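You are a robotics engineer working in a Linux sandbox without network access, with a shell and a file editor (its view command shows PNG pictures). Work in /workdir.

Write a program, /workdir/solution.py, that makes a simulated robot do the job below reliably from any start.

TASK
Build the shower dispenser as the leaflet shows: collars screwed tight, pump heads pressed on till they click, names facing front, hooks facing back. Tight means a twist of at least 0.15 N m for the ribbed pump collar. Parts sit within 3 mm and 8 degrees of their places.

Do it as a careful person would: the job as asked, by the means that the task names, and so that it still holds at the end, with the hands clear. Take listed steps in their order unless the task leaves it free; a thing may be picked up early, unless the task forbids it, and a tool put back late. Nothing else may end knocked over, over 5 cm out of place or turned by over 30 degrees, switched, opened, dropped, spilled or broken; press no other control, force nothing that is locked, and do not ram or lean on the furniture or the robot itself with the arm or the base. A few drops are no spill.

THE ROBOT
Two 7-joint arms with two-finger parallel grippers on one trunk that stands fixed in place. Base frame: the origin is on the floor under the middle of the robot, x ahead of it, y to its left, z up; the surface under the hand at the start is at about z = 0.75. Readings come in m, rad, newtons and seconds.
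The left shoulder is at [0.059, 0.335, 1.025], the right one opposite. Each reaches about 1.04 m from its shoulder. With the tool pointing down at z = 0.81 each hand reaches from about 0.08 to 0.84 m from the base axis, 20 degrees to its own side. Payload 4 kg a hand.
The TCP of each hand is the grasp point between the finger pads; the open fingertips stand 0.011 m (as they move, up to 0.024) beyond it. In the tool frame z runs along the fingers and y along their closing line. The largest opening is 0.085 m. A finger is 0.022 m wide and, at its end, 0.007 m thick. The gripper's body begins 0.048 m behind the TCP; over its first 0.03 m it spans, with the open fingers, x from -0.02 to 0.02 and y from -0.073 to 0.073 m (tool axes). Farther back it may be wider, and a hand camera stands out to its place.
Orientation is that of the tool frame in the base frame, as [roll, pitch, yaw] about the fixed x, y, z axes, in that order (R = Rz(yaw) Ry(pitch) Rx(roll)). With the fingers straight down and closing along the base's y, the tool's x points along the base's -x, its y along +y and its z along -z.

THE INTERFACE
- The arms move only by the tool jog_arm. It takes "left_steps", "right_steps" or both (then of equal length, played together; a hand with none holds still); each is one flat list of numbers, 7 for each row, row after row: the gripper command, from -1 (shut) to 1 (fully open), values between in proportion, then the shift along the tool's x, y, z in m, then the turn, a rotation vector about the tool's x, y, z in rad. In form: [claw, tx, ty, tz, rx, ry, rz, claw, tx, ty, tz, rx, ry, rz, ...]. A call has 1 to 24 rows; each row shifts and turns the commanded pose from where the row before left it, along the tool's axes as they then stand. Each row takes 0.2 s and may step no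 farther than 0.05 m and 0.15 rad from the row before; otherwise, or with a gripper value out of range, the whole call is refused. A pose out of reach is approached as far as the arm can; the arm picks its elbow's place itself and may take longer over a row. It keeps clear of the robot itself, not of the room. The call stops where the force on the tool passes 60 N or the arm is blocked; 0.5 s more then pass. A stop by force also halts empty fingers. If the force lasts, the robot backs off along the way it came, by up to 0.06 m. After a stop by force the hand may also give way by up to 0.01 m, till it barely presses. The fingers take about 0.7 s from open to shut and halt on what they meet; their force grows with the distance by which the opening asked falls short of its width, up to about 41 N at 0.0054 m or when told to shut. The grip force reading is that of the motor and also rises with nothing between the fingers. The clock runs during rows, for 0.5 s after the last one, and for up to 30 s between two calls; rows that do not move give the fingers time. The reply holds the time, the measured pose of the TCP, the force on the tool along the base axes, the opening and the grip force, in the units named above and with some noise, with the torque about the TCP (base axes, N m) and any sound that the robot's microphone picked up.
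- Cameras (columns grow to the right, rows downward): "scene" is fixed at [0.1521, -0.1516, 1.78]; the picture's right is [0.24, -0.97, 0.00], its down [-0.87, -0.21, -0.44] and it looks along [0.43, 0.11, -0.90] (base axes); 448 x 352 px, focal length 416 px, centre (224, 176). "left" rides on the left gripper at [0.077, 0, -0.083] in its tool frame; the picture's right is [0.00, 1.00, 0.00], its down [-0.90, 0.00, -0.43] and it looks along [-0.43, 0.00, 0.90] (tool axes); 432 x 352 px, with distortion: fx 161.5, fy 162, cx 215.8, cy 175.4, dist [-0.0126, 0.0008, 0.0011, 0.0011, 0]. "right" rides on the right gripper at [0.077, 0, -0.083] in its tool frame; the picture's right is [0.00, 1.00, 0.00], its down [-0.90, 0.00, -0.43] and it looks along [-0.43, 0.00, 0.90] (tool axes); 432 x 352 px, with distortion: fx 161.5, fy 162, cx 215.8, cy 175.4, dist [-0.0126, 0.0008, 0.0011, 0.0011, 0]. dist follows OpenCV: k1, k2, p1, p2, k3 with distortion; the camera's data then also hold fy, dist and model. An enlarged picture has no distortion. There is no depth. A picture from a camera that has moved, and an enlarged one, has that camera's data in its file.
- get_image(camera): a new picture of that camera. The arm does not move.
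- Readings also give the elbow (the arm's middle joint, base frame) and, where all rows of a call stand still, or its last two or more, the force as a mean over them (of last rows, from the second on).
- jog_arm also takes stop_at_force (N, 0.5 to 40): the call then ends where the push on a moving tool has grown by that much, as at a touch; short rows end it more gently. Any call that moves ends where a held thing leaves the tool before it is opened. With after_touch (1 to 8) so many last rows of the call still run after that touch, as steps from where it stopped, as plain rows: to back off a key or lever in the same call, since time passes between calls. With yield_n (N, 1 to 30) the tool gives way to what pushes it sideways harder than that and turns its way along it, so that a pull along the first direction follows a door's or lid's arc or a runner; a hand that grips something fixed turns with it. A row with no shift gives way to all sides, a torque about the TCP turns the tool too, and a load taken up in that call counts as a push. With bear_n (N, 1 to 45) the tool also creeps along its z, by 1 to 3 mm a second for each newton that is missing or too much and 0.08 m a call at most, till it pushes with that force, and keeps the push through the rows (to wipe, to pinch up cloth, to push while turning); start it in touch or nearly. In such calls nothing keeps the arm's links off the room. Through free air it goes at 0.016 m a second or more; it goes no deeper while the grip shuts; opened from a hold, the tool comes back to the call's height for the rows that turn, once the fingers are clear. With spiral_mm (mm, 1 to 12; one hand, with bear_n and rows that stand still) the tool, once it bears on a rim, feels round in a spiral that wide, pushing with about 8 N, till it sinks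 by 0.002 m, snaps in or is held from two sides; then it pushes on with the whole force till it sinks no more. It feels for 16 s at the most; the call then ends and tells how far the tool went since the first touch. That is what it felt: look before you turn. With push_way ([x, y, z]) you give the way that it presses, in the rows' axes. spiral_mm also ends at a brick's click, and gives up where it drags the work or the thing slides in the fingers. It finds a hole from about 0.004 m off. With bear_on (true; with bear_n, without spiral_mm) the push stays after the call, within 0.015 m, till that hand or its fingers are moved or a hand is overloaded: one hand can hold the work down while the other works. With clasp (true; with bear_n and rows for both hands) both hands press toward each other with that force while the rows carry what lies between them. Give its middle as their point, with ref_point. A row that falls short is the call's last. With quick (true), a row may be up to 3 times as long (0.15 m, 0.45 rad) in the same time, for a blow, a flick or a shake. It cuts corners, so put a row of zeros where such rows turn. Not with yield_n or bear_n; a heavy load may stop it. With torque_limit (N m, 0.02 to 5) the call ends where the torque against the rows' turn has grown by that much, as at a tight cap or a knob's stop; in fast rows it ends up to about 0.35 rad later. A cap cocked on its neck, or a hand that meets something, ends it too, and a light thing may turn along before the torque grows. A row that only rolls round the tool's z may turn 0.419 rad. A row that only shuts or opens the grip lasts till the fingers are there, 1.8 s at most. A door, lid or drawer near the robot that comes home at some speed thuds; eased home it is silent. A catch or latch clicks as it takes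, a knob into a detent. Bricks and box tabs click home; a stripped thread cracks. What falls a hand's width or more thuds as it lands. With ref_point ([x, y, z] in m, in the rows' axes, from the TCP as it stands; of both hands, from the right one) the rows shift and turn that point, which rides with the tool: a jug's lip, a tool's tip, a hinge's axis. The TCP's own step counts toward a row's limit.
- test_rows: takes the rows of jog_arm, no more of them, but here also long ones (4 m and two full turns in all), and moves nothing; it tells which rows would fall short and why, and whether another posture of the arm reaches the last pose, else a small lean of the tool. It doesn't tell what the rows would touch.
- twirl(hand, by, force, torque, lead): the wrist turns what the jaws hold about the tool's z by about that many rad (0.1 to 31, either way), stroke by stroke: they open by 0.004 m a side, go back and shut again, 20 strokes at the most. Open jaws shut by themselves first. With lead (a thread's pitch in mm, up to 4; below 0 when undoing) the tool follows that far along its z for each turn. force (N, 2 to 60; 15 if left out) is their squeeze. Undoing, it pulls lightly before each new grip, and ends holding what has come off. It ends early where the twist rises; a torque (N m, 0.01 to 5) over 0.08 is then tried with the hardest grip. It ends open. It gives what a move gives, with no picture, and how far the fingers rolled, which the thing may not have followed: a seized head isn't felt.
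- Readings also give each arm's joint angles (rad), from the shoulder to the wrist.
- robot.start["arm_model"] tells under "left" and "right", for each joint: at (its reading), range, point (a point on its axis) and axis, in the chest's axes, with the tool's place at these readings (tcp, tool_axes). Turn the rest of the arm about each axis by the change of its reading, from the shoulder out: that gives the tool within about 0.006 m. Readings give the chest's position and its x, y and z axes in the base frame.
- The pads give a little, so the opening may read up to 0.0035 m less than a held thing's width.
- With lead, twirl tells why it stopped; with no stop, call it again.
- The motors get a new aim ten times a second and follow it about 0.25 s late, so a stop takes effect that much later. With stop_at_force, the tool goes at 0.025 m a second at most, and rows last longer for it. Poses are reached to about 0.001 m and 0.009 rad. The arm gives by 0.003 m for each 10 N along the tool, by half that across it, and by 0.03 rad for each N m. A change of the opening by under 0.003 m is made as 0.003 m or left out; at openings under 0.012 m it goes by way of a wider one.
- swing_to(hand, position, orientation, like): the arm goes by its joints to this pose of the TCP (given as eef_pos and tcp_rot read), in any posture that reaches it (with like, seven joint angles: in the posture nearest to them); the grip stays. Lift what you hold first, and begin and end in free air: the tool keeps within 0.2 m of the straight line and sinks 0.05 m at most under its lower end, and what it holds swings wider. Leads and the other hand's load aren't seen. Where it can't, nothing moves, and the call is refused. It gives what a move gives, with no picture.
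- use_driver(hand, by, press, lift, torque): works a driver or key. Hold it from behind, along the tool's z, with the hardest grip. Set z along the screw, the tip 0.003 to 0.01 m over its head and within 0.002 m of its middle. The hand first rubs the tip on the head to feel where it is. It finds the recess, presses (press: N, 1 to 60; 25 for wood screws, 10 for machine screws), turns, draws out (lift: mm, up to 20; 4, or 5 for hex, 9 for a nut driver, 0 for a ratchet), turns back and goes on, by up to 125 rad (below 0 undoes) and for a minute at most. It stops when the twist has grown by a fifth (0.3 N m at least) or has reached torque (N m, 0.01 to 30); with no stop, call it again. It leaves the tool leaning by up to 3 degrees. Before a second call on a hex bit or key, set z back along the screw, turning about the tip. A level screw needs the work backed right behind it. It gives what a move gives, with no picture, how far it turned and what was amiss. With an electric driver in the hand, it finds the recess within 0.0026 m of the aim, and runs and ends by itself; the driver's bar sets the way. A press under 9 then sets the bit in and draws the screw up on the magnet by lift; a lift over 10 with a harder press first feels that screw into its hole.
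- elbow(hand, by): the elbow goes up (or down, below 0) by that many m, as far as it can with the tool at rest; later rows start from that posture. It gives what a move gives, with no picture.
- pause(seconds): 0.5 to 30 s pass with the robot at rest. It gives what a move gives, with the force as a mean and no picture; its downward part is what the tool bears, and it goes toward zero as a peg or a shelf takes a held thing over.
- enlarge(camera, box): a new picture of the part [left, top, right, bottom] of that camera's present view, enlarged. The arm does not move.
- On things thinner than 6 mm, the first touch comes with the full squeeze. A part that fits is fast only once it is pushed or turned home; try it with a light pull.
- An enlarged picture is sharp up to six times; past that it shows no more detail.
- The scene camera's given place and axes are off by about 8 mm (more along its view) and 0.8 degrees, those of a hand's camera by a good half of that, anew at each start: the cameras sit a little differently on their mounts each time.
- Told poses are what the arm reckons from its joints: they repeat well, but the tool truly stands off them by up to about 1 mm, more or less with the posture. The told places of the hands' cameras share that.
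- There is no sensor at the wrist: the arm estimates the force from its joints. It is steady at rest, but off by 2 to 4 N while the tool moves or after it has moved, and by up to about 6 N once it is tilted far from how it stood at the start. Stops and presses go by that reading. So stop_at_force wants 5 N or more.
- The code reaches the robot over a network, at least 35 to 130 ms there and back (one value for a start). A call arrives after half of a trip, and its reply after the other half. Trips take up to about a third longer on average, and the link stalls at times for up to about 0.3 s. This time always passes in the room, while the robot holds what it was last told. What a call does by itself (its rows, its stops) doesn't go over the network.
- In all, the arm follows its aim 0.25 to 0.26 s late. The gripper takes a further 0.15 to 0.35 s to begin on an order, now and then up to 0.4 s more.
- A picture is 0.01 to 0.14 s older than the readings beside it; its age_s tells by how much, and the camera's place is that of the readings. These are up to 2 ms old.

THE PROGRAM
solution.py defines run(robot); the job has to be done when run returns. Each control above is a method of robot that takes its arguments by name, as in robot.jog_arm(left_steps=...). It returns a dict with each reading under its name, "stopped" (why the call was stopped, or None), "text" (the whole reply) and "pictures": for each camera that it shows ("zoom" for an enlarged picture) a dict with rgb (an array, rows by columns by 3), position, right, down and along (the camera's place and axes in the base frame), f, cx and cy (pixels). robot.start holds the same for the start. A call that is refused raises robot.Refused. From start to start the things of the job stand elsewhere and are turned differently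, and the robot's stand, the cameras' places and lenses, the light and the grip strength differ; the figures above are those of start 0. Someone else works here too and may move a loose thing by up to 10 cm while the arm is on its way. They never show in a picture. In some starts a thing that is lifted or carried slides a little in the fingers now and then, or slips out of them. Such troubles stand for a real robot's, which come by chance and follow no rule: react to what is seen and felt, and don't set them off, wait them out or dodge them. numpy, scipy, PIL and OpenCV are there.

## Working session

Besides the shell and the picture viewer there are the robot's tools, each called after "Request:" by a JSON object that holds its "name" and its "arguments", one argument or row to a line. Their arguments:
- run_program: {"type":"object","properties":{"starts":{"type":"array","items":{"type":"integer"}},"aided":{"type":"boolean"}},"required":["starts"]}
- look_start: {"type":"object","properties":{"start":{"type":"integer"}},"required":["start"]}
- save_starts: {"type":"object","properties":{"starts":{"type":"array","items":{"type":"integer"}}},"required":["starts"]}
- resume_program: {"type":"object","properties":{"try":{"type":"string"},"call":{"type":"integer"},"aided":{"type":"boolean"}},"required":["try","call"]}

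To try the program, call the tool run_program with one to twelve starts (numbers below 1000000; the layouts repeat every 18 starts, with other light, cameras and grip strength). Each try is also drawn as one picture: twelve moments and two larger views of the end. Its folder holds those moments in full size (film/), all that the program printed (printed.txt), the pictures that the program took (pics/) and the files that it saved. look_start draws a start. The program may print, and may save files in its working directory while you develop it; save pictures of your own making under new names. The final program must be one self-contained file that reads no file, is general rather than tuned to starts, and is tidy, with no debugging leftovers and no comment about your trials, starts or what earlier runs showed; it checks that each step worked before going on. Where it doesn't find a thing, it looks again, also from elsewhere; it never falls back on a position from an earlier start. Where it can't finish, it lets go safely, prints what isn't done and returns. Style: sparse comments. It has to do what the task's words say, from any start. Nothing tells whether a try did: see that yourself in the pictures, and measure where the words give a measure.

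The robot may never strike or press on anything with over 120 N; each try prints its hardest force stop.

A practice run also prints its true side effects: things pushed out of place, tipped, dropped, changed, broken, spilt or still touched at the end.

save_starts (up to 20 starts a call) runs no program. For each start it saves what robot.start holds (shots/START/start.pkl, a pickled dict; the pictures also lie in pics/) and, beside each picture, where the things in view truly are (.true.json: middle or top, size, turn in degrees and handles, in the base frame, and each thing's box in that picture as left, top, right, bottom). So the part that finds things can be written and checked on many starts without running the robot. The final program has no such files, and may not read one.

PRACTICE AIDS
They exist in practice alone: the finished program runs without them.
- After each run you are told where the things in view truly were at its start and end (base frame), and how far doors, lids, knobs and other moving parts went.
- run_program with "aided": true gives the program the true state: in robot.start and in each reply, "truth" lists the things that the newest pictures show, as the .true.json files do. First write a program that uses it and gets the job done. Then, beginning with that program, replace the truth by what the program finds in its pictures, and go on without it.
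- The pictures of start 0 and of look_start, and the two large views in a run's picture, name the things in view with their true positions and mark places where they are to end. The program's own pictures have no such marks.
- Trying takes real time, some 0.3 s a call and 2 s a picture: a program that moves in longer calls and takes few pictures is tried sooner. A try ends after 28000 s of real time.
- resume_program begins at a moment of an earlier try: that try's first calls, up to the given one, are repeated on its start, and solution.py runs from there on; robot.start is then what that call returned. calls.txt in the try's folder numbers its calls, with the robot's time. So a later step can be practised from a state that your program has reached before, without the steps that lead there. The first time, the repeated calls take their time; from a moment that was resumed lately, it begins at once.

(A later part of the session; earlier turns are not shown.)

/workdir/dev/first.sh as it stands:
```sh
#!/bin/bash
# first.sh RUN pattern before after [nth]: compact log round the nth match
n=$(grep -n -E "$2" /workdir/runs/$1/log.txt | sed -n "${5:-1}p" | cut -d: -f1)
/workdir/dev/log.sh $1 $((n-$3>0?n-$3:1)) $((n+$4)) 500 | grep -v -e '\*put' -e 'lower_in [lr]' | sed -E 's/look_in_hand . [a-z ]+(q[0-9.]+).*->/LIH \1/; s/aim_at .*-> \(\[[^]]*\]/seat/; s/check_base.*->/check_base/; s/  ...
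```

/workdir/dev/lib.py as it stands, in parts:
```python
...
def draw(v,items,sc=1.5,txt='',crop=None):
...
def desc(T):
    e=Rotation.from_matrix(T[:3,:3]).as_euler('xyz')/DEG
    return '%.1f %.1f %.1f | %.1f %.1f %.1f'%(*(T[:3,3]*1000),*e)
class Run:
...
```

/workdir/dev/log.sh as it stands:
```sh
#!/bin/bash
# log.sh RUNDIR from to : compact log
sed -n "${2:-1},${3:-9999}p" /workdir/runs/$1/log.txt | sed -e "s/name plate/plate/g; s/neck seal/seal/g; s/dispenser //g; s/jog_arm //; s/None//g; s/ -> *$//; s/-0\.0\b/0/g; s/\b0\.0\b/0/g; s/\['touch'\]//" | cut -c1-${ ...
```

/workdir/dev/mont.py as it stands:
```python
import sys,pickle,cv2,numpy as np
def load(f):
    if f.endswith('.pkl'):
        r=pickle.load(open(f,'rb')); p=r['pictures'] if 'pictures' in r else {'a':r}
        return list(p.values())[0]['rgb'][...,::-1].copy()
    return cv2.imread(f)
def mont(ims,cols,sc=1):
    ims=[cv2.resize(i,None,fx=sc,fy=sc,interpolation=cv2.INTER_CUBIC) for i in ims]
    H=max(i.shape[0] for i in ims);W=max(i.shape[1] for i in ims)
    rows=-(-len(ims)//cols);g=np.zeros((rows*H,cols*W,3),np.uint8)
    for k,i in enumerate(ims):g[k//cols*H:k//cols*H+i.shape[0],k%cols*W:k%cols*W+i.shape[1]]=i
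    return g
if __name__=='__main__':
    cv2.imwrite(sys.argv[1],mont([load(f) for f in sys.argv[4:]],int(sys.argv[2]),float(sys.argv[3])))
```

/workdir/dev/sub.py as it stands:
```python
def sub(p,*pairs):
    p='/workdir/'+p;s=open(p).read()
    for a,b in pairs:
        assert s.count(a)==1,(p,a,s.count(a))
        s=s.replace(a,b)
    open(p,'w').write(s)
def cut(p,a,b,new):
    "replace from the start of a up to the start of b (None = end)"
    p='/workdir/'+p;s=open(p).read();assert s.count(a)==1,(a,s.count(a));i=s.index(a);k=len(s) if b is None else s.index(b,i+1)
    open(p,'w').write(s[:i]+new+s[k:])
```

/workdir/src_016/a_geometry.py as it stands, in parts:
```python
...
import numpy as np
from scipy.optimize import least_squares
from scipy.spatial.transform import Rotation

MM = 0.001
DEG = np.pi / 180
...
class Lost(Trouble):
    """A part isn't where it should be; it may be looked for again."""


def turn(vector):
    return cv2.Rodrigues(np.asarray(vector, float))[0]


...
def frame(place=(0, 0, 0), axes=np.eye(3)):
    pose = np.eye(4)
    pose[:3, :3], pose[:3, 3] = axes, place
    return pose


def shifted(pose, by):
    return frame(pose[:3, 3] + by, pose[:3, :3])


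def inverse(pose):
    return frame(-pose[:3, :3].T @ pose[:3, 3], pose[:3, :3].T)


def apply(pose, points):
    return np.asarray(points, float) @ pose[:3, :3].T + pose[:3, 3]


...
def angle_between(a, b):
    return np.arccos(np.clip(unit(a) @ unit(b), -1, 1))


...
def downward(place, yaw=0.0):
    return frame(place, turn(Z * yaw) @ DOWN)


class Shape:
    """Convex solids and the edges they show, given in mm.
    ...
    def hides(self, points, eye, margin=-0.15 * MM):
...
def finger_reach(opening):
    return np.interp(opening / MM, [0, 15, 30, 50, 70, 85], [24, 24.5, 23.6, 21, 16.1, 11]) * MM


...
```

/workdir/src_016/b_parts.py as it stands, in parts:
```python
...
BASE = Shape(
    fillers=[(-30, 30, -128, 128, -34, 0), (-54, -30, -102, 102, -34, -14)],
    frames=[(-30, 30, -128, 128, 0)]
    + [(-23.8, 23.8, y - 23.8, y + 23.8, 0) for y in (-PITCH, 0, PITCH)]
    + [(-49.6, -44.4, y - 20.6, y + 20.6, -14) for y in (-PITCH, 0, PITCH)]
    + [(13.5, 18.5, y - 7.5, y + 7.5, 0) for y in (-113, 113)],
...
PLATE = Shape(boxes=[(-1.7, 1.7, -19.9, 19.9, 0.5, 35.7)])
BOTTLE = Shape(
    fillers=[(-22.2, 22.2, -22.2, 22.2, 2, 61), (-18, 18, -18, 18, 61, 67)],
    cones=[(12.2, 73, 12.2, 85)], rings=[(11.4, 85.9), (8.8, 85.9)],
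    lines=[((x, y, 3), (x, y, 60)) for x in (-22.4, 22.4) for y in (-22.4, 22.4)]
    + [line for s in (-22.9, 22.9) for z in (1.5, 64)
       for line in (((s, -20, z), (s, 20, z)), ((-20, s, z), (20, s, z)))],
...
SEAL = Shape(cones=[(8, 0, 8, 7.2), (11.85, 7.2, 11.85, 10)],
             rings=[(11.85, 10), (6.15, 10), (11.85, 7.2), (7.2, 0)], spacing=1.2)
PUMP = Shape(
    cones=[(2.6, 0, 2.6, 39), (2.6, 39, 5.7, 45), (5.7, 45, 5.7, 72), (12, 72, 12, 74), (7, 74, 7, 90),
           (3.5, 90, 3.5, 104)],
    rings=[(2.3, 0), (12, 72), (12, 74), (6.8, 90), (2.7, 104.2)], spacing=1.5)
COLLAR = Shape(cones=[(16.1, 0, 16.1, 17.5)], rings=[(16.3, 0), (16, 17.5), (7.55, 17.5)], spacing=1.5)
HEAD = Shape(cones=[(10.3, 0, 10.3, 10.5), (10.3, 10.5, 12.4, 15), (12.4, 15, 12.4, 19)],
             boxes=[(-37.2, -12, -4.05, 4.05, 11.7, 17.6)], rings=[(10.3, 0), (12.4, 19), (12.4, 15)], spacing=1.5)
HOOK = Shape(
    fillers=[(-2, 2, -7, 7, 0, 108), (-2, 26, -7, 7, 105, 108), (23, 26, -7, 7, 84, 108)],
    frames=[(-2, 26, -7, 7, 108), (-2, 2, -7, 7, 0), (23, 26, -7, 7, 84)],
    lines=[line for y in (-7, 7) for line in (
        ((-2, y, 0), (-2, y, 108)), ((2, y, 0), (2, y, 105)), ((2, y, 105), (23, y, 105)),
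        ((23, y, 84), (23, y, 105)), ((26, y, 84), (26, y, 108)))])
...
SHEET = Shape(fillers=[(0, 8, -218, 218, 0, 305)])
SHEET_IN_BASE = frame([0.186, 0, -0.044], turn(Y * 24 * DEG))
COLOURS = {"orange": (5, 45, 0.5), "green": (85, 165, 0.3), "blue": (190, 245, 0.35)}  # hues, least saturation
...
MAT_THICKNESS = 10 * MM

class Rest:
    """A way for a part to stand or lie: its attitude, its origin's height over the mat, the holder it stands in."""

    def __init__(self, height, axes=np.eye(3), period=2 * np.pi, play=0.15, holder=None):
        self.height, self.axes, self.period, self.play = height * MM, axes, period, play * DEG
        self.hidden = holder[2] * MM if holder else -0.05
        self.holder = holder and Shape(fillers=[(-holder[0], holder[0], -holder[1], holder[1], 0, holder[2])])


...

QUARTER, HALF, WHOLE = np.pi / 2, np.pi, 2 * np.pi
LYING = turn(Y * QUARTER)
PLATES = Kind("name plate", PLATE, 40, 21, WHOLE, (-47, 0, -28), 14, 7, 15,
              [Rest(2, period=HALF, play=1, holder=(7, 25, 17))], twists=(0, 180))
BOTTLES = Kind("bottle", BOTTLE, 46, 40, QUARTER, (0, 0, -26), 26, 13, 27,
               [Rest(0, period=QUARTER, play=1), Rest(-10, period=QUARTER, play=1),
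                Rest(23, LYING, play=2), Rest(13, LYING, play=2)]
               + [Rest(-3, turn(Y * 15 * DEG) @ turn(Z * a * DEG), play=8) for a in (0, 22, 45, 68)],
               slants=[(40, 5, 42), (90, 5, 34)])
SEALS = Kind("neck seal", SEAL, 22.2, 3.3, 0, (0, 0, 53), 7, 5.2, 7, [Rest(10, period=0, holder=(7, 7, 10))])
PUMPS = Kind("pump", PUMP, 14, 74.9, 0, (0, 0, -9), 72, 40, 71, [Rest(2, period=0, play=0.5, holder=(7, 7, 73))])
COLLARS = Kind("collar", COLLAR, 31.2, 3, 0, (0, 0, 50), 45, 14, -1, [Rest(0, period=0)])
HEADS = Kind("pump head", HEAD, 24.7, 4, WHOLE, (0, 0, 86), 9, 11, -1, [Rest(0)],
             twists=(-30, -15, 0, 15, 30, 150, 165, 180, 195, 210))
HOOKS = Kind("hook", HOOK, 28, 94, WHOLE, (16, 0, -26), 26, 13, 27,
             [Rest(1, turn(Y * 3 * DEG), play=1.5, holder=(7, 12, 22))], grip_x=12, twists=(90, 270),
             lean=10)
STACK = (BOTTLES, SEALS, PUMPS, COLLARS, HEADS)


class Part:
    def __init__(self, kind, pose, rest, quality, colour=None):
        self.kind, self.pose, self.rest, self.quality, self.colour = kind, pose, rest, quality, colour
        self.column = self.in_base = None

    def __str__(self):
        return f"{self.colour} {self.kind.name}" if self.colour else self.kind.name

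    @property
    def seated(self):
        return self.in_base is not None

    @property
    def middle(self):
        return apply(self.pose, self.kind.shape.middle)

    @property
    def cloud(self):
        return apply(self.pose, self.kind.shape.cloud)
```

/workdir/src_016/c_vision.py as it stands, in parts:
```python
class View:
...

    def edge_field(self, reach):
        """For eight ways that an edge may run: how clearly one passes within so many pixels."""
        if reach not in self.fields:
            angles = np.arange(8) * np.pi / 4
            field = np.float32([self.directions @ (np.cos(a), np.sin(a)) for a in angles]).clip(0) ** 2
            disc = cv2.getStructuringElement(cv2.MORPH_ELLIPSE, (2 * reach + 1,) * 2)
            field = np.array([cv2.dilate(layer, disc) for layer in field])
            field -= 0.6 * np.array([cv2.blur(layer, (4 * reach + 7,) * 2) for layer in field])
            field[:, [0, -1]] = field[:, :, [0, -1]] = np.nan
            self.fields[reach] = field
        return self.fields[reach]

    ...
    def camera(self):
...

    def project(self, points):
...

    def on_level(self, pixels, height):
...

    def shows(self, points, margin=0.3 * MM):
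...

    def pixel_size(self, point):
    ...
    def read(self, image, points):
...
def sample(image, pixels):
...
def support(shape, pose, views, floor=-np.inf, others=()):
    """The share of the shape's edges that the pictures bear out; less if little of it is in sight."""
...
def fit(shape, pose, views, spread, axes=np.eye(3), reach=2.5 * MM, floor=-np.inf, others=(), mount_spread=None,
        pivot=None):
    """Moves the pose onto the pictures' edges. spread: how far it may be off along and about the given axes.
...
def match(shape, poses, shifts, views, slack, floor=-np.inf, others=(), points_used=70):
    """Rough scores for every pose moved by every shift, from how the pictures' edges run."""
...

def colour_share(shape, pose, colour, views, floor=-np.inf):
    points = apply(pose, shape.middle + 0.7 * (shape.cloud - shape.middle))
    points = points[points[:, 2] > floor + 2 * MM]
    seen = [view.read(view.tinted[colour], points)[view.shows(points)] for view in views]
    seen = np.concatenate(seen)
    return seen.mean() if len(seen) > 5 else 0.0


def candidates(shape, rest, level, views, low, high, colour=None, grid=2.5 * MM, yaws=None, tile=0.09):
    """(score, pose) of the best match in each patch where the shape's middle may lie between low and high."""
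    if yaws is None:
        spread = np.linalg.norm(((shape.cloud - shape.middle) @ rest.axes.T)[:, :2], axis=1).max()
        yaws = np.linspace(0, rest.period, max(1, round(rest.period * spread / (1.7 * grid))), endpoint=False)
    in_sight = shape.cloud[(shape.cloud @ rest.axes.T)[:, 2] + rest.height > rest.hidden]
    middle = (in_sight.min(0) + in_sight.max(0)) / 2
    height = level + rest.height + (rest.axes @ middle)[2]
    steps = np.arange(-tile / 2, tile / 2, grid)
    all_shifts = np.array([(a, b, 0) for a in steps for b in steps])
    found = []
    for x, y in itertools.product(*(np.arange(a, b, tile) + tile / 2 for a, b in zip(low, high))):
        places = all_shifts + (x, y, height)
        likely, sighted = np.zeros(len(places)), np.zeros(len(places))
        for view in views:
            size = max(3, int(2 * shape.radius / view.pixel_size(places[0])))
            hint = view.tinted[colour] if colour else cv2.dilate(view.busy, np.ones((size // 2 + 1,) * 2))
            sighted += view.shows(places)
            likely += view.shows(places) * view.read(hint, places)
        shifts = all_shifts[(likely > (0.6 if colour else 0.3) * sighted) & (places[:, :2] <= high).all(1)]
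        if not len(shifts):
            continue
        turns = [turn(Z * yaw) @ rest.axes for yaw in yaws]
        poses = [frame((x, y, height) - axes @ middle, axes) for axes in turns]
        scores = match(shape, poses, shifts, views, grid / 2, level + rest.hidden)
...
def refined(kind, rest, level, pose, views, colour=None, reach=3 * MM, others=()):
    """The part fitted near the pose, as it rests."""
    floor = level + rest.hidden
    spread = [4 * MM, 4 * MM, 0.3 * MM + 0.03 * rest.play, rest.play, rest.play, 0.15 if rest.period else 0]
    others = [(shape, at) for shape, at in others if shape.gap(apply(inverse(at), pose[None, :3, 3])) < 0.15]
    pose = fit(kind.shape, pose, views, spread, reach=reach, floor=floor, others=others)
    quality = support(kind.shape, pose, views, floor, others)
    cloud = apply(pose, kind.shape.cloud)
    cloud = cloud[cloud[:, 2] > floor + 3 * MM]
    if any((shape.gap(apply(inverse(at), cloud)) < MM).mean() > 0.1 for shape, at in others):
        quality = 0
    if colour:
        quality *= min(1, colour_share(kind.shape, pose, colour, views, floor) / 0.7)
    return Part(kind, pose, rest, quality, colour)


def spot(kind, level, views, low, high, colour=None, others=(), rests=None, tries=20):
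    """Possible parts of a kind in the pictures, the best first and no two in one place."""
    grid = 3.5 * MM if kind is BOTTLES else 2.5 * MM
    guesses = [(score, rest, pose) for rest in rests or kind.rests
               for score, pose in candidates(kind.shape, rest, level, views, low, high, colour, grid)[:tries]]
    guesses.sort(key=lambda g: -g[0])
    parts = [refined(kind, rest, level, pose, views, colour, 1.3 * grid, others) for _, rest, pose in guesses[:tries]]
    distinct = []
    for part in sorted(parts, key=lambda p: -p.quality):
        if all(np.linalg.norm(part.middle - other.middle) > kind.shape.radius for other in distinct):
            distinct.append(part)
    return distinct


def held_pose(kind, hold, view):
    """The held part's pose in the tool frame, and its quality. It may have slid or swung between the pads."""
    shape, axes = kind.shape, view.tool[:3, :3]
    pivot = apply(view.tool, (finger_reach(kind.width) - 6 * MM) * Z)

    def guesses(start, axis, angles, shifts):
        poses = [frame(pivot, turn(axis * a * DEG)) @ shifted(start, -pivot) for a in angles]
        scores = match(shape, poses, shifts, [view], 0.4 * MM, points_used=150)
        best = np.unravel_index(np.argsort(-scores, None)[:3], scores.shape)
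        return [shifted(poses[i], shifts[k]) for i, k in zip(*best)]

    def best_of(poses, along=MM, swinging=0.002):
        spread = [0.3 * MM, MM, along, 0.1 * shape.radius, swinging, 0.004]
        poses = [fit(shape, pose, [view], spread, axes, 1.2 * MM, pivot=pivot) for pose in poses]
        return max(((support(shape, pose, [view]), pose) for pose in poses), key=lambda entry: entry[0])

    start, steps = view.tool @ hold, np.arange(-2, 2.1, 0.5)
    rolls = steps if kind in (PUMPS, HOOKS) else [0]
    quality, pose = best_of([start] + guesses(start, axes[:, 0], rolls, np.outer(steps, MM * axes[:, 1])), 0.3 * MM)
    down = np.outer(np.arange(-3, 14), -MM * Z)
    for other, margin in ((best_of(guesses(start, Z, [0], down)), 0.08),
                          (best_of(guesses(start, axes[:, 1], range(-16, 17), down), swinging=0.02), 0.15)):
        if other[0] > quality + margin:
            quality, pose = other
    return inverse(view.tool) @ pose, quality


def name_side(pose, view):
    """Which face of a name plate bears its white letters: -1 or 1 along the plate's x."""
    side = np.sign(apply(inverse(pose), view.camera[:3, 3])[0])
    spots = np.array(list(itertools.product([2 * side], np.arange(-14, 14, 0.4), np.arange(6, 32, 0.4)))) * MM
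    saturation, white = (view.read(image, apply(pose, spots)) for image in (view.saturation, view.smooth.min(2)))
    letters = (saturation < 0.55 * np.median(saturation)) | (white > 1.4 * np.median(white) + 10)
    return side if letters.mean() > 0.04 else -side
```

View /workdir/tmp/a.png

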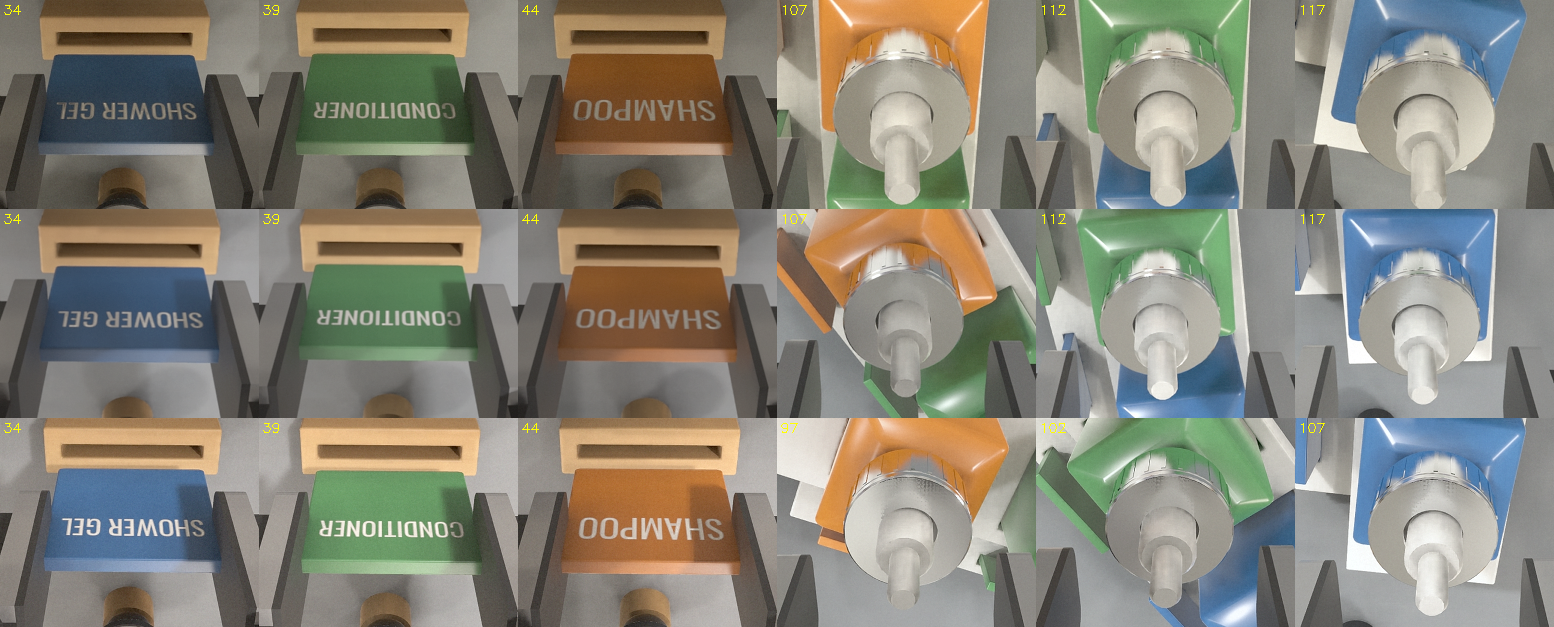

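```bash
cd /workdir && for s in 54 45 48 49 44 43 40; do echo -n "$s: "; grep -B1 " screw r" runs/016_start$s/log.txt | grep -v '^--' | paste - - | python3 -c "
import sys,re
for l in sys.stdin:
    a,b=l.split('\t');z=float(re.findall(r'\[([^]]*)\]',a)[0].split()[2]);P=re.findall(r'\[([^|]*)\|',b)
    print('%.1f'%(z-float(P[0].split()[2])-float(P[1].split()[2])),end=' ')
print()"; done; dev/first.sh 016_start45 '\*put r collar' 0 24 | cut -c1-130; cat dev/plan_test.py | head -24; cat dev/inhand.py
```

```text
54: 0.0 0.6 -0.1 
45: -1.0 0.6 -1.4 
48: -0.4 -1.2 -0.6 
49: 0.8 -1.5 0.2 
44: -1.0 -2.3 -0.5 
43: -3.8 -1.7 -1.8 
40: -1.3 -1.1 -1.8 
359/106 check_base 0.7184
359/106 base [541.8 -25.0 794.5|0 0 -0.1]
360/107 LIH q0.78 ([-0.6 -0.4 26.4|-179.8 0.6 179.9] V)
360/107 true-est ribbed pump collar [ 1. -0.2 -1.7] yaw -90.0 tilt 1 w31.3
360/107 seat [542.6 41.7 844.5|0 0 -0.1])
362/107 > 6 [542.1 42.2 879.5] w31.3 F [0.2, 0.2, 0.3] 
362/107 push_home r collarq0.78 [-0.6 -0.4 26.4|-179.8 0.6 179.9] [542.6 41.7 844.5|0 0 -0.1] -> True
363/107 > [544.6 41.9 877. ] w31.3 F [1.8, -1.4, 12.6] ['', 'T0.01 yaw-58']
364/107 > [543.5 41.6 876.8] w31.3 F [-0.1, -2.7, 11.2] ['', 'T-0.04 yaw-88']
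371/107 > [543.4 42.6 874.5] w32.8 F [-3.0, 1.3, 12.4] ['', 'T-0.09 yaw-57']
372/107 > [543.7 42.8 874.2] w32.8 F [-2.8, 0.6, 12.6] ['', 'T0.05 yaw-88']
379/107 > [544.2 43.2 872.1] w31.6 F [-2.4, -0.7, 10.4] ['', 'T0.03 yaw-57']
380/107 > [544.1 43.2 871.8] w31.6 F [-1.6, -1.6, 12.3] ['', 'T0.08 yaw-88']
387/107 > [544. 42.8 871. ] w32.5 F [-0.9, 0.4, 0.4] ['STOP', 'T-0.21 yaw82']
388/107 > [544.3 43.7 870.8] w32.5 F [-2.6, -3.1, 12.3] ['', 'T0.11 yaw78']
389/107 > [544.2 43.9 870.4] w31.9 F [-3.4, -0.9, 11.4] ['', 'T0.00 yaw74']
390/107 > [544. 43.7 870.1] w31.6 F [-3.1, -2.3, 12.3] ['', 'T0.16 yaw70']
391/107 > [544.1 43.6 870. ] w31.6 F [-3.9, -2.8, 12.3] ['', 'T0.30 yaw66']
392/107 > [543.7 43.3 870. ] w31.3 F [-3.8, -1.9, 11.2] ['', 'T0.35 yaw62']
393/107 > [543.9 43.4 869.9] w31.3 F [-3.8, -3.6, 11.4] ['', 'T0.49 yaw58']
393/107 screw r collarq0.78 [-0.6 -0.4 26.4|-179.8 0.6 179.9] [542.6 41.7 844.5|0 0 -0.1]
398/108 inspect r collar[542.1 43.4 844.6|-0.2 0 -0.1]q0.59 [542.6 41.7 844.5|0 0 -0.1] -> True
398/108 true-est ribbed pump collar [ 0.9 -0.4 -0.4] yaw 76.0 tilt 0 w39.7
# offline check of the grasp planning on the true layouts
exec(open('/workdir/dev/lib.py').read())
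import json,time
class Rob:
    def __init__(s,n): s.start=pickle.load(open(f'/workdir/shots/{n}/start.pkl','rb'))
def scene(n):
    T={}
    for f in glob.glob(f'/workdir/shots/{n}/pics/*.true.json'):
        for t in json.load(open(f))['things']: T[(t['name'],tuple(t['centre']))]=t
    by=[t['centre'][1] for t in T.values() if t['name']=='orange name plate'][0]-.18
    j=Job(Rob(n));j.site=j.left.base=j.right.base=frame([.541,by,.794])
    for t in T.values():
        if 'bottle' in t['name']:
            A=turn(Z*t['yaw']*DEG)@(LYING if t['tilt']>80 else np.eye(3))
            j.parts.append(Part(BOTTLES,frame(t['centre']-A@[0,0,.043],A),BOTTLES.rests[3 if t['tilt']>80 else 0],1,t['name'].split()[0]))
    for c,y in (('orange',.18),('blue',.26),('green',.34)):
        j.parts+=[Part(PLATES,frame([.455,by+y,.762]),PLATES.rests[0],1,c),Part(SEALS,frame([.535,by+y,.77]),SEALS.rests[0],1)]
    for y in (.19,.27,.35):
        j.parts+=[Part(k,frame([x,by-y,z]),k.rests[0],1) for k,x,z in((PUMPS,.44,.762),(HEADS,.52,.76),(COLLARS,.59,.76))]
    j.parts+=[Part(HOOKS,frame([.665,by-y,.761],turn(Y*3*DEG)),HOOKS.rests[0],1) for y in (.23,.31)]
    return j
if __name__=='__main__':
  for n in range(18):
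    j=scene(n);out=[]
# inhand.py RUN... : in-hand estimator on recorded views; prints change of hold (x y z | roll swing) and quality
exec(open('/workdir/dev/lib.py').read())
import re
K={k.name:k for k in (PLATES,BOTTLES,SEALS,PUMPS,COLLARS,HEADS,HOOKS)}
def cases(run):
    a=Run(run);first=None
    for l in open(a.d+'/log.txt'):
        if '*pick' in l: first=None;k=0
        m=re.match(r'\d+/(\d+) +look_in_hand . (?:orange |green |blue )?([a-z ]+)None\S+ \[([^\]]+)\]',l)
        if m:
            x=np.array(m[3].replace('|',' ').split(),float);k+=1
            if first is None: first=frame(x[:3]*MM,Rotation.from_euler('xyz',x[3:]*DEG).as_matrix())
            if k<=2: yield K[m[2]],first,a,int(m[1])-1,k
if __name__=='__main__':
  for run in sys.argv[1:]:
    line='';last=None
    for kind,hold,a,n,k in cases(run):
        if kind is not last: print(line);line=kind.name[-6:]+': ';last=kind
        h,q=held_pose(kind,hold if k==1 else h,a.view(n));r=turn_vector(h[:3,:3]@hold[:3,:3].T)/DEG
        line+='%.1f %.1f %.1f|%.1f %.1f q%.0f%s'%(*((h-hold)[:3,3]*1000),*r[:2],q*100,' > ' if k==1 else ';  ')
    print(line.replace('-0.0','0'))
```

```bash
cd /workdir && cat > tmp/e1.py <<'E'
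exec(open('/workdir/dev/sub.py').read())
sub('src/a_geometry.py',
('from scipy.optimize import least_squares\n','from scipy.ndimage import uniform_filter\nfrom scipy.optimize import least_squares\n'),
('''    """A part isn't where it should be; it may be looked for again."""
''','''    """A step went amiss; the part may be looked for and taken again."""


class Slipped(Lost):
    """The held part has left the fingers."""
'''))
cut('src/b_parts.py','class Rest:','class Part:','''QUARTER, HALF, WHOLE = np.pi / 2, np.pi, 2 * np.pi
LYING = turn(Y * QUARTER)


class Rest:
    """A way for a part to stand or lie: its origin's height over the mat, its attitude, the holder it stands in."""

    def __init__(self, height, axes=np.eye(3), period=WHOLE, play=0.15, holder=None):
        self.height, self.axes, self.period, self.play = height * MM, axes, period, play * DEG
        self.hidden = holder[2] * MM if holder else -0.05
        self.holder = holder and Shape(fillers=[(-holder[0], holder[0], -holder[1], holder[1], 0, holder[2])])


def mat_or_table(height, *more, **named):
    return [Rest(height, *more, **named), Rest(height - MAT_THICKNESS / MM, *more, **named)]


class Grasp:
    """The tool's pose on a part. Its fingertips go to x and z (mm), slanted from the part's axis and turned about it."""

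    def __init__(self, width, x, z, twist, slant=0, flip=0, centre=0):
        self.width, self.slant = width * MM, slant
        tips = frame([centre * MM, 0, 0], turn(Z * twist * DEG)) @ frame([x * MM, 0, z * MM], turn(Y * slant * DEG))
        self.pose = tips @ downward(finger_reach(self.width) * Z, flip * DEG)


def slanted(width, twists, *places, centre=0):
    return [Grasp(width, x, z, twist, slant, flip, centre)
            for slant, x, z in places for twist in twists for flip in (0, 180)]


class Kind:
    """In mm: seat is the place in the base, entry how far the part goes in, inside how near its seat it is past
    every rim, hidden how much is then out of sight. It is laid out in one of its rests, and may end up fallen."""

    def __init__(self, name, shape, period, seat, entry, inside, hidden, grasps, rests, fallen=()):
        self.name, self.shape, self.period, self.grasps = name, shape, period, grasps
        self.seat, self.entry, self.inside, self.hidden = np.multiply(seat, MM), entry * MM, inside * MM, hidden * MM
        self.rests, self.fallen = rests, list(fallen)
        self.top = shape.cloud[:, 2].max()


ROUND = range(0, 360, 15)
PLATES = Kind("name plate", PLATE, WHOLE, (-47, 0, -28), 14, 7, 15,
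              [Grasp(40, 0, 21, twist) for twist in (0, 180)] + slanted(40, (0, 180), (40, 6.5, 25), (90, -0.8, 20)),
              [Rest(2, period=HALF, play=1, holder=(7, 25, 17))], mat_or_table(1.7, LYING, HALF))
BOTTLES = Kind("bottle", BOTTLE, QUARTER, (0, 0, -26), 26, 13, 27,
               [Grasp(46, 0, 40, twist) for twist in (0, 90, 180, 270)]
               + slanted(46, (0, 90, 180, 270), (40, -8.8, 25.5), (90, -16.5, 34)),
               mat_or_table(0, period=QUARTER, play=1) + mat_or_table(23, LYING, play=2))
SEALS = Kind("neck seal", SEAL, 0, (0, 0, 53), 7, 5.2, 7, [Grasp(22.2, 0, 3.3, twist) for twist in ROUND],
             [Rest(10, period=0, holder=(7, 7, 10))], mat_or_table(0, period=0))
PUMPS = Kind("pump", PUMP, 0, (0, 0, -9), 72, 40, 71,
             [Grasp(14, 0, 74.9, twist) for twist in ROUND] + slanted(14, (0, 180), (40, -2.5, 82.5), (90, -7, 87)),
             [Rest(2, period=0, play=0.5, holder=(7, 7, 73))], mat_or_table(2.6, turn(Y * 82.7 * DEG), play=0.5))
COLLARS = Kind("collar", COLLAR, 0, (0, 0, 50), 45, 14, -1, [Grasp(31.2, 0, 3, twist) for twist in ROUND],
               [Rest(0, period=0)], [Rest(-10, period=0)])
HEADS = Kind("pump head", HEAD, WHOLE, (0, 0, 86), 11, 8.8, -1,
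             [Grasp(24.7, 0, 4, side + twist) for side in (0, 180) for twist in (-30, -15, 0, 15, 30)],
             [Rest(0)], [Rest(-10)])
HOOKS = Kind("hook", HOOK, WHOLE, (16, 0, -26), 26, 13, 27,
             [Grasp(28, 0, 94, 270, 10, flip, centre=12) for flip in (0, 180)]
             + slanted(28, (90, 270), (40, 2, 94), (90, -5, 94), centre=12),
             [Rest(1, turn(Y * 3 * DEG), play=1.5, holder=(7, 12, 22))],
             mat_or_table(7, turn(X * QUARTER)) + mat_or_table(7, turn(X * -QUARTER)))
GOES_ON = {SEALS: (BOTTLES, 72 * MM), PUMPS: (SEALS, 7 * MM), COLLARS: (PUMPS, 71 * MM), HEADS: (PUMPS, 78 * MM)}


''')
sub('src/c_vision.py',
('''    def edge_field(self, reach):''','''    def filled(self, colour, point):
        """Where the colour shows, with holes up to a bottle neck's width near the point filled in."""
        size = int(0.022 / self.pixel_size(point)) | 1
        return cv2.morphologyEx(self.tinted[colour], cv2.MORPH_CLOSE, np.ones((size, size)))

    def edge_field(self, reach):'''),
('''            hint = view.tinted[colour] if colour else cv2.dilate(view.busy, np.ones((size // 2 + 1,) * 2))''',
 '''            hint = view.filled(colour, places[0]) if colour else cv2.dilate(view.busy, np.ones((size // 2 + 1,) * 2))'''),
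('colour_share(kind.shape, pose, colour, views, floor)','colour_share(kind.shape, pose, colour, views, floor, others)'))
cut('src/c_vision.py','def colour_share(','def candidates(','''def colour_share(shape, pose, colour, views, floor=-np.inf, others=()):
    """The share of the shape that shows the colour, where no other bottle is in line with it."""
    points = apply(pose, shape.middle + 0.7 * (shape.cloud - shape.middle))
    points, seen = points[points[:, 2] > floor + 2 * MM], []
    for view in views:
        eye, keep = view.camera[:3, 3], view.shows(points)
        for other, at in others:
            if other is BOTTLE:
                keep &= ~other.hides(apply(inverse(at), 2 * points - eye), apply(inverse(at), eye), 2 * MM)
        seen += list(view.read(view.tinted[colour], points)[keep])
    return np.mean(seen) if len(seen) > 0.2 * len(points) else 0.0


''')
cut('src/c_vision.py','def spot(','def held_pose(','''def coloured_bodies(colour, level, views, low, high, step=6 * MM):
    """The middles of bottle-sized spaces that show the colour from every side."""
    spans = [np.arange(a, b, step) for a, b in zip((*low, level - 0.01), (*high, level + 0.13))]
    grid = np.stack(np.meshgrid(*spans, indexing="ij"), -1)
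    points, (hits, seen) = grid.reshape(-1, 3), np.zeros((2, grid[..., 0].size))
    for view in views:
        shown = view.shows(points)
        mask = view.filled(colour, view.on_level(view.centre, level + 0.06)[0])
        seen += shown
        hits += shown * sample(mask, view.project(grid).reshape(len(grid), -1, 2)).ravel()
    full = uniform_filter(np.float32((hits > 0.7 * seen) & (seen > 1)).reshape(grid.shape[:3]), 9, mode="constant")
    middles, full = [], full.ravel()
    while full.max() > 0.4 and len(middles) < 2:
        near = np.linalg.norm(points - points[full.argmax()], axis=1) < 0.07
        middles.append(points[near & (full > 0.85 * full.max())].mean(0))
        full[near] = 0
    return middles


def askew_bottles(colour, level, views, low, high, others):
    """Bottles in any attitude and at any height."""
    attitudes = [turn(Z * bearing) @ turn(Y * tilt) @ turn(Z * (roll - bearing))
                 for tilt in np.arange(0, 106, 15) * DEG for roll in np.arange(0, 90, 18) * DEG
                 for bearing in np.linspace(0, WHOLE, max(1, round(22 * np.sin(tilt))), endpoint=False)]
    across, upward = np.arange(-10, 11, 4) * MM, np.arange(-21, 15, 7) * MM
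    shifts, parts = np.array(list(itertools.product(across, across, upward))), []
    for middle in coloured_bodies(colour, level, views, low, high):
        near = sorted(views, key=lambda v: -v.shows(middle + 2 * shifts).mean() / v.pixel_size(middle))[:4]
        poses = [frame(middle - axes @ BOTTLE.middle, axes) for axes in attitudes]
        scores = match(BOTTLE, poses, shifts, near, 2.5 * MM)
        for i in np.argsort(-scores.max(1))[:16]:
            pose = fit(BOTTLE, shifted(poses[i], shifts[scores[i].argmax()]), near, [6 * MM] * 3 + [0.15] * 3,
                       reach=6 * MM)
            rest = Rest((pose[2, 3] - level) / MM, pose[:3, :3], play=3)
            parts.append(refined(BOTTLES, rest, level, pose, views, colour, 3 * MM, others))
            parts[-1].quality -= 0.03
    return parts


def spot(kind, level, views, low, high, colour=None, others=(), fallen=False, tries=20):
    """Possible parts of a kind in the pictures, the best first and no two in one place."""
    grid, parts = 3.5 * MM if kind is BOTTLES else 2.5 * MM, []
    rests = kind.rests + (kind.fallen if fallen else [])
    for rest in rests:
        guesses = candidates(kind.shape, rest, level, views, low, high, colour, grid)[:tries // min(3, len(rests))]
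        parts += [refined(kind, rest, level, pose, views, colour, 1.3 * grid, others) for _, pose in guesses]
    if kind is BOTTLES and not any(part.quality > 0.57 for part in parts):
        parts += askew_bottles(colour, level, views, low, high, others)
    distinct = []
    for part in sorted(parts, key=lambda p: -p.quality):
        if all(np.linalg.norm(part.middle - other.middle) > kind.shape.radius for other in distinct):
            distinct.append(part)
    return distinct


''')
cut('src/c_vision.py','def held_pose(','def name_side(','''def held_pose(kind, hold, view):
    """The held part's pose in the tool frame, and its quality. It may have slid or swung between the pads."""
    shape, axes = kind.shape, view.tool[:3, :3]
    pivot = apply(view.tool, 16 * MM * Z)

    def guesses(axis, angles, shifts):
        poses = [frame(pivot, turn(axis * a * DEG)) @ shifted(start, -pivot) for a in angles]
        scores = match(shape, poses, shifts, [view], 0.4 * MM, points_used=150)
        best = np.unravel_index(np.argsort(-scores, None)[:4], scores.shape)
        return [shifted(poses[i], shifts[k]) for i, k in zip(*best)]

    def best_of(poses, aside=0.3 * MM, along=MM, swinging=0.002):
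        spread = [aside, MM, along, 0.1 * shape.radius, swinging, 0.004]
        poses = [fit(shape, pose, [view], spread, axes, 1.2 * MM, pivot=pivot) for pose in poses]
        return max(((support(shape, pose, [view]), pose) for pose in poses), key=lambda entry: entry[0])

    start, steps = view.tool @ hold, np.arange(-2, 2.1, 0.5)
    rolls = steps if kind in (PUMPS, HOOKS) else [0]
    quality, pose = best_of([start] + guesses(axes[:, 0], rolls, np.outer(steps, MM * axes[:, 1])), along=0.3 * MM)
    down = np.outer(np.arange(-3, 14), -MM * Z)
    for other, margin in ((best_of(guesses(Z, [0], down)), 0.08),
                          (best_of(guesses(axes[:, 1], range(-16, 17), down), swinging=0.02), 0.15)):
        if other[0] > quality + margin:
            quality, pose = other
    if quality < 0.5:
        anywhere = np.vstack([down + axes[:, 0] * x * MM for x in range(-7, 8)])
        other = best_of(guesses(axes[:, 1], range(-24, 25), anywhere), MM, MM, 0.02)
        if other[0] > quality + 0.08:
            quality, pose = other
    return inverse(view.tool) @ pose, quality


''')
E
python3 tmp/e1.py && cat > dev/bench.py <<'E'
# bench.py SIDES RUN... : offline first survey against the truth
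exec(open('/workdir/dev/lib.py').read())
import time
def bench(d,sides='rl'):
  r=Run(d);txt=open(r.d+'/log.txt').read().split('\n');T=r.log['truth']
  starts=sorted({int(l.split()[0].split('/')[1]) for l in txt if ' spot ' in l})[:2]
  for side,end in zip('rl',starts):
    if side not in sides: continue
    l=[l for l in txt if ' mount [' in l]['rl'.index(side)];b=np.array(l.split('base [')[1].split('|')[0].split(),float)/1000
    V=[r.view(n) for n in range(end-9,end)];O=[(BASE,frame(b)),(SHEET,frame(b)@SHEET_IN_BASE)];sg=1 if side=='l' else -1
    TT=[t for n in range(end-9,end) for t in (T[n] or [])]
    e=sorted((b[1]+sg*.11,b[1]+sg*.57));lo,hi=(b[0]-.19,e[0]),(b[0]+.27,e[1]);out=d[-2:]
    W=[(PUMPS,None,3),(HOOKS,None,2),(COLLARS,None,3),(HEADS,None,3)] if side=='r' else [(k,c,1) for k in (BOTTLES,PLATES) for c in COLOURS]
    for k,c,n in W:
        t=time.time();F=spot(k,b[2]-.034,V,lo,hi,c,O);O+=[(k.shape,p.pose) for p in F[:n]]
        out+=' | %s%s %.0fs'%(k.name[-5:-3],(c or '')[:1],time.time()-t)
        for p in F[:n]:
            C=[t for t in TT if k.name.split()[-1] in t['name'] and (c or '') in t['name']]
            if C:
                t=min(C,key=lambda t:np.linalg.norm(t['centre']-p.middle));out+=' e%.0f'%(np.linalg.norm(t['centre']-p.middle)*1000)
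                if k is BOTTLES: out+=' t%d/%d%s'%(angle_between(p.pose[:3,2],Z)/DEG,t['tilt'],'' if p.rest in k.rests else 'A')
            out+=' q%.0f'%(p.quality*100)
        if len(F)>n: out+='>%.0f'%(F[n].quality*100)
    print(out,flush=True)
if __name__=='__main__':
    for d in sys.argv[2:]: bench(d,sys.argv[1])
E
export OMP_NUM_THREADS=1 OPENBLAS_NUM_THREADS=1; (python3 dev/bench.py l 016_start38 016_start39 016_start40 016_start41 016_start42 016_start43 > tmp/b1.txt 2>&1 &) ; python3 dev/bench.py l 016_start44 016_start45 016_start48 016_start49 016_start50 016_start54 > tmp/b2.txt 2>&1; sleep 20; cat tmp/b1.txt tmp/b2.txt
```

```text
38 | oto 9s e3 t0/0 q68>4 | otg 9s e2 t0/0 q61>2 | otb 17s e2 t15/16A q64>1 | plo 3s e1 q61>6 | plg 3s e1 q59>3 | plb 3s e1 q58>0
39 | oto 10s e1 t0/0 q66>9 | otg 9s e2 t0/0 q68>2 | otb 10s e1 t0/0 q64>2 | plo 4s e0 q61>6 | plg 3s e1 q59>0 | plb 3s e1 q60>0
40 | oto 10s e2 t0/0 q63>5 | otg 9s e3 t0/0 q66>3 | otb 10s e2 t0/0 q67 | plo 4s e1 q55>6 | plg 4s e0 q56>5 | plb 3s e1 q60>0
41 | oto 11s e2 t0/0 q64>3 | otg 11s e2 t0/0 q60>5 | otb 10s e2 t0/0 q63>2 | plo 5s e1 q55>7 | plg 4s e1 q57>3 | plb 3s e1 q59>0
42 | oto 10s e1 t89/90 q57>4 | otg 18s e2 t0/0 q57>2 | otb 11s e2 t0/0 q60 | plo 3s e1 q53>26 | plg 3s e1 q53>3 | plb 4s e1 q54>0
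43 | oto 9s e3 t0/0 q65>3 | otg 10s e2 t0/0 q60>4 | otb 8s e2 t0/0 q63>2 | plo 3s e1 q54>6 | plg 3s e2 q55>1 | plb 2s e1 q55>0
44 | oto 10s e2 t0/0 q69>5 | otg 9s e2 t0/0 q63>2 | otb 9s e1 t90/90 q63 | plo 3s e1 q63>7 | plg 3s e1 q60>3 | plb 3s e1 q61>30
45 | oto 10s e2 t0/0 q67>4 | otg 23s e3 t0/0 q57>15 | otb 11s e2 t0/0 q62 | plo 3s e1 q57>6 | plg 3s e1 q55>3 | plb 4s e1 q60>0
48 | oto 10s e2 t0/0 q66>5 | otg 9s e3 t0/0 q63>3 | otb 9s e2 t0/0 q60 | plo 3s e2 q53>5 | plg 3s e2 q50>2 | plb 3s e1 q55>0
49 | oto 9s e2 t0/0 q68>7 | otg 10s e2 t0/0 q68>7 | otb 11s e2 t0/0 q69>2 | plo 3s e1 q58>9 | plg 3s e0 q63>3 | plb 4s e0 q62>0
50 | oto 11s e2 t0/0 q61>0 | otg 10s e3 t0/0 q60>3 | otb 10s e2 t0/0 q63 | plo 4s e1 q53>5 | plg 3s e1 q53>3 | plb 3s e1 q58>1
54 | oto 10s e2 t0/0 q67>4 | otg 18s e2 t0/0 q55>3 | otb 17s e2 t16/17A q60>12 | plo 4s e1 q58>10 | plg 3s e1 q61>4 | plb 3s e1 q61>0
```

```bash
cd /workdir && export OMP_NUM_THREADS=1 && cat > tmp/s5.py <<'E'
exec(open('/workdir/dev/lib.py').read())
import re,time
def P(s):
    x=np.array(s.replace('|',' ').split(),float);return frame(x[:3]*MM,Rotation.from_euler('xyz',x[3:]*DEG).as_matrix())
r=Run('016_start39')
for n in (54,56):
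    t=time.time();h,q=held_pose(BOTTLES,P('0.6 0.8 61.4|179.9 -0.6 -90.1'),r.view(n));print(desc(h),q,time.time()-t)
# stem fits in the collar-inspection views and the head-aim views
for s in (54,45,48,49,44,43,40):
    r=Run('016_start%d'%s);L=open(r.d+'/log.txt').read().split('\n');out=''
    for l in L:
        if 'inspect r collar' in l:
            n=int(l.split()[0].split('/')[1])-1;seat=P(re.findall(r'\[([^]]*\|[^]]*)\]',l)[1]);v=r.view(n)
            pose=shifted(seat,-59*MM*Z);fl=pose[2,3]+78*MM
            f=fit(PUMP,pose,[v],[MM,MM,0,0,0,0],reach=2*MM,floor=fl);q=support(PUMP,f,[v],fl)
            T=[t for t in r.log['truth'][n] if t['name'] in('neck seal','ribbed pump collar')];t=min(T,key=lambda t:np.linalg.norm(t['centre']-seat[:3,3]))
            c=P(re.findall(r'\[([^]]*\|[^]]*)\]',l)[0])
            out+=' q%.2f stem%s collar%s;'%(q,np.round((t['centre']-f[:3,3])[:2]*1000,1),np.round((t['centre']-c[:3,3])[:2]*1000,1))
    print(s,out)
E
python3 tmp/s5.py
```

```text
6.3 -0.8 60.4 | 175.7 0.3 -90.0 0.6409078482878627 0.5334799289703369
0.6 0.6 61.4 | 179.9 -0.7 -90.1 0.33323161416196895 0.5414972305297852
54  q0.17 stem[1.2 0.6] collar[ 2.  -1.6]; q0.34 stem[1.5 0.6] collar[ 1.6 -2.2]; q0.56 stem[ 1.3 -0.3] collar[ 1.9 -1.1];
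45  q0.62 stem[ 0.7 -0.4] collar[ 0.9 -0.4]; q0.64 stem[0.5 0.2] collar[0.8 0.2]; q0.61 stem[0.8 0.4] collar[ 1.1 -0.1];
48  q0.21 stem[-0.9  1.6] collar[-0.3  1.4]; q0.16 stem[-1.1  0.4] collar[-1.5  0.7]; q0.18 stem[-1.1 -0.1] collar[-1.2 -0.4];
49  q0.18 stem[-0.9  0.1] collar[-0.6 -2.2]; q0.19 stem[-0.7  0.4] collar[ 0.1 -1.3]; q0.59 stem[ 0.3 -1. ] collar[ 0.9 -1.2];
44  q0.23 stem[0.7 2.2] collar[-1.2  2. ]; q0.19 stem[2.  1.4] collar[-0.3  1.3]; q0.71 stem[-0.7  0.9] collar[0. 1.];
43  q0.58 stem[1.  0.4] collar[0.7 1. ]; q0.60 stem[0.3 1. ] collar[0.1 1.2]; q0.59 stem[0.5 0.4] collar[ 1.  -0.1];
40  q0.60 stem[1.  1.2] collar[0.4 1.5]; q0.31 stem[0.2 0.6] collar[0. 1.]; q0.54 stem[-0.2  1.8] collar[-0.2  1.7];
```

```bash
cd /workdir && export OMP_NUM_THREADS=1 && cat > tmp/s5.py <<'E'
exec(open('/workdir/dev/lib.py').read())
import re,time
def P(s):
    x=np.array(s.replace('|',' ').split(),float);return frame(x[:3]*MM,Rotation.from_euler('xyz',x[3:]*DEG).as_matrix())
ims=[]
for s in (48,44,49):
    r=Run('016_start%d'%s);L=open(r.d+'/log.txt').read().split('\n');out=''
    for l in L:
        if 'inspect r collar' in l:
            n=int(l.split()[0].split('/')[1])-1;seat=P(re.findall(r'\[([^]]*\|[^]]*)\]',l)[1]);v=r.view(n)
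            pose=shifted(seat,-59*MM*Z);fl=pose[2,3]+78*MM
            st=np.arange(-8,8.1,.5)*MM;S=np.array(list(itertools.product(st,st,[-2*MM,0,2*MM])))
            sc=match(PUMP,[pose],S,[v],0.3*MM,fl,points_used=150);g=shifted(pose,S[sc.argmax()])
            f=fit(PUMP,g,[v],[MM,MM,MM,0,0,0],reach=1*MM,floor=fl);q=support(PUMP,f,[v],fl)
            ims.append(draw(v,[(PUMP,f,dict(floor=fl)),(COLLAR,seat)],0.8,'%d q%.2f %s'%(s,q,np.round((f-pose)[:3,3]*1000,1))))
cv2.imwrite('/workdir/tmp/a.png',mont(ims[:8],4))
E
python3 tmp/s5.py
```

```text
(no output)
```

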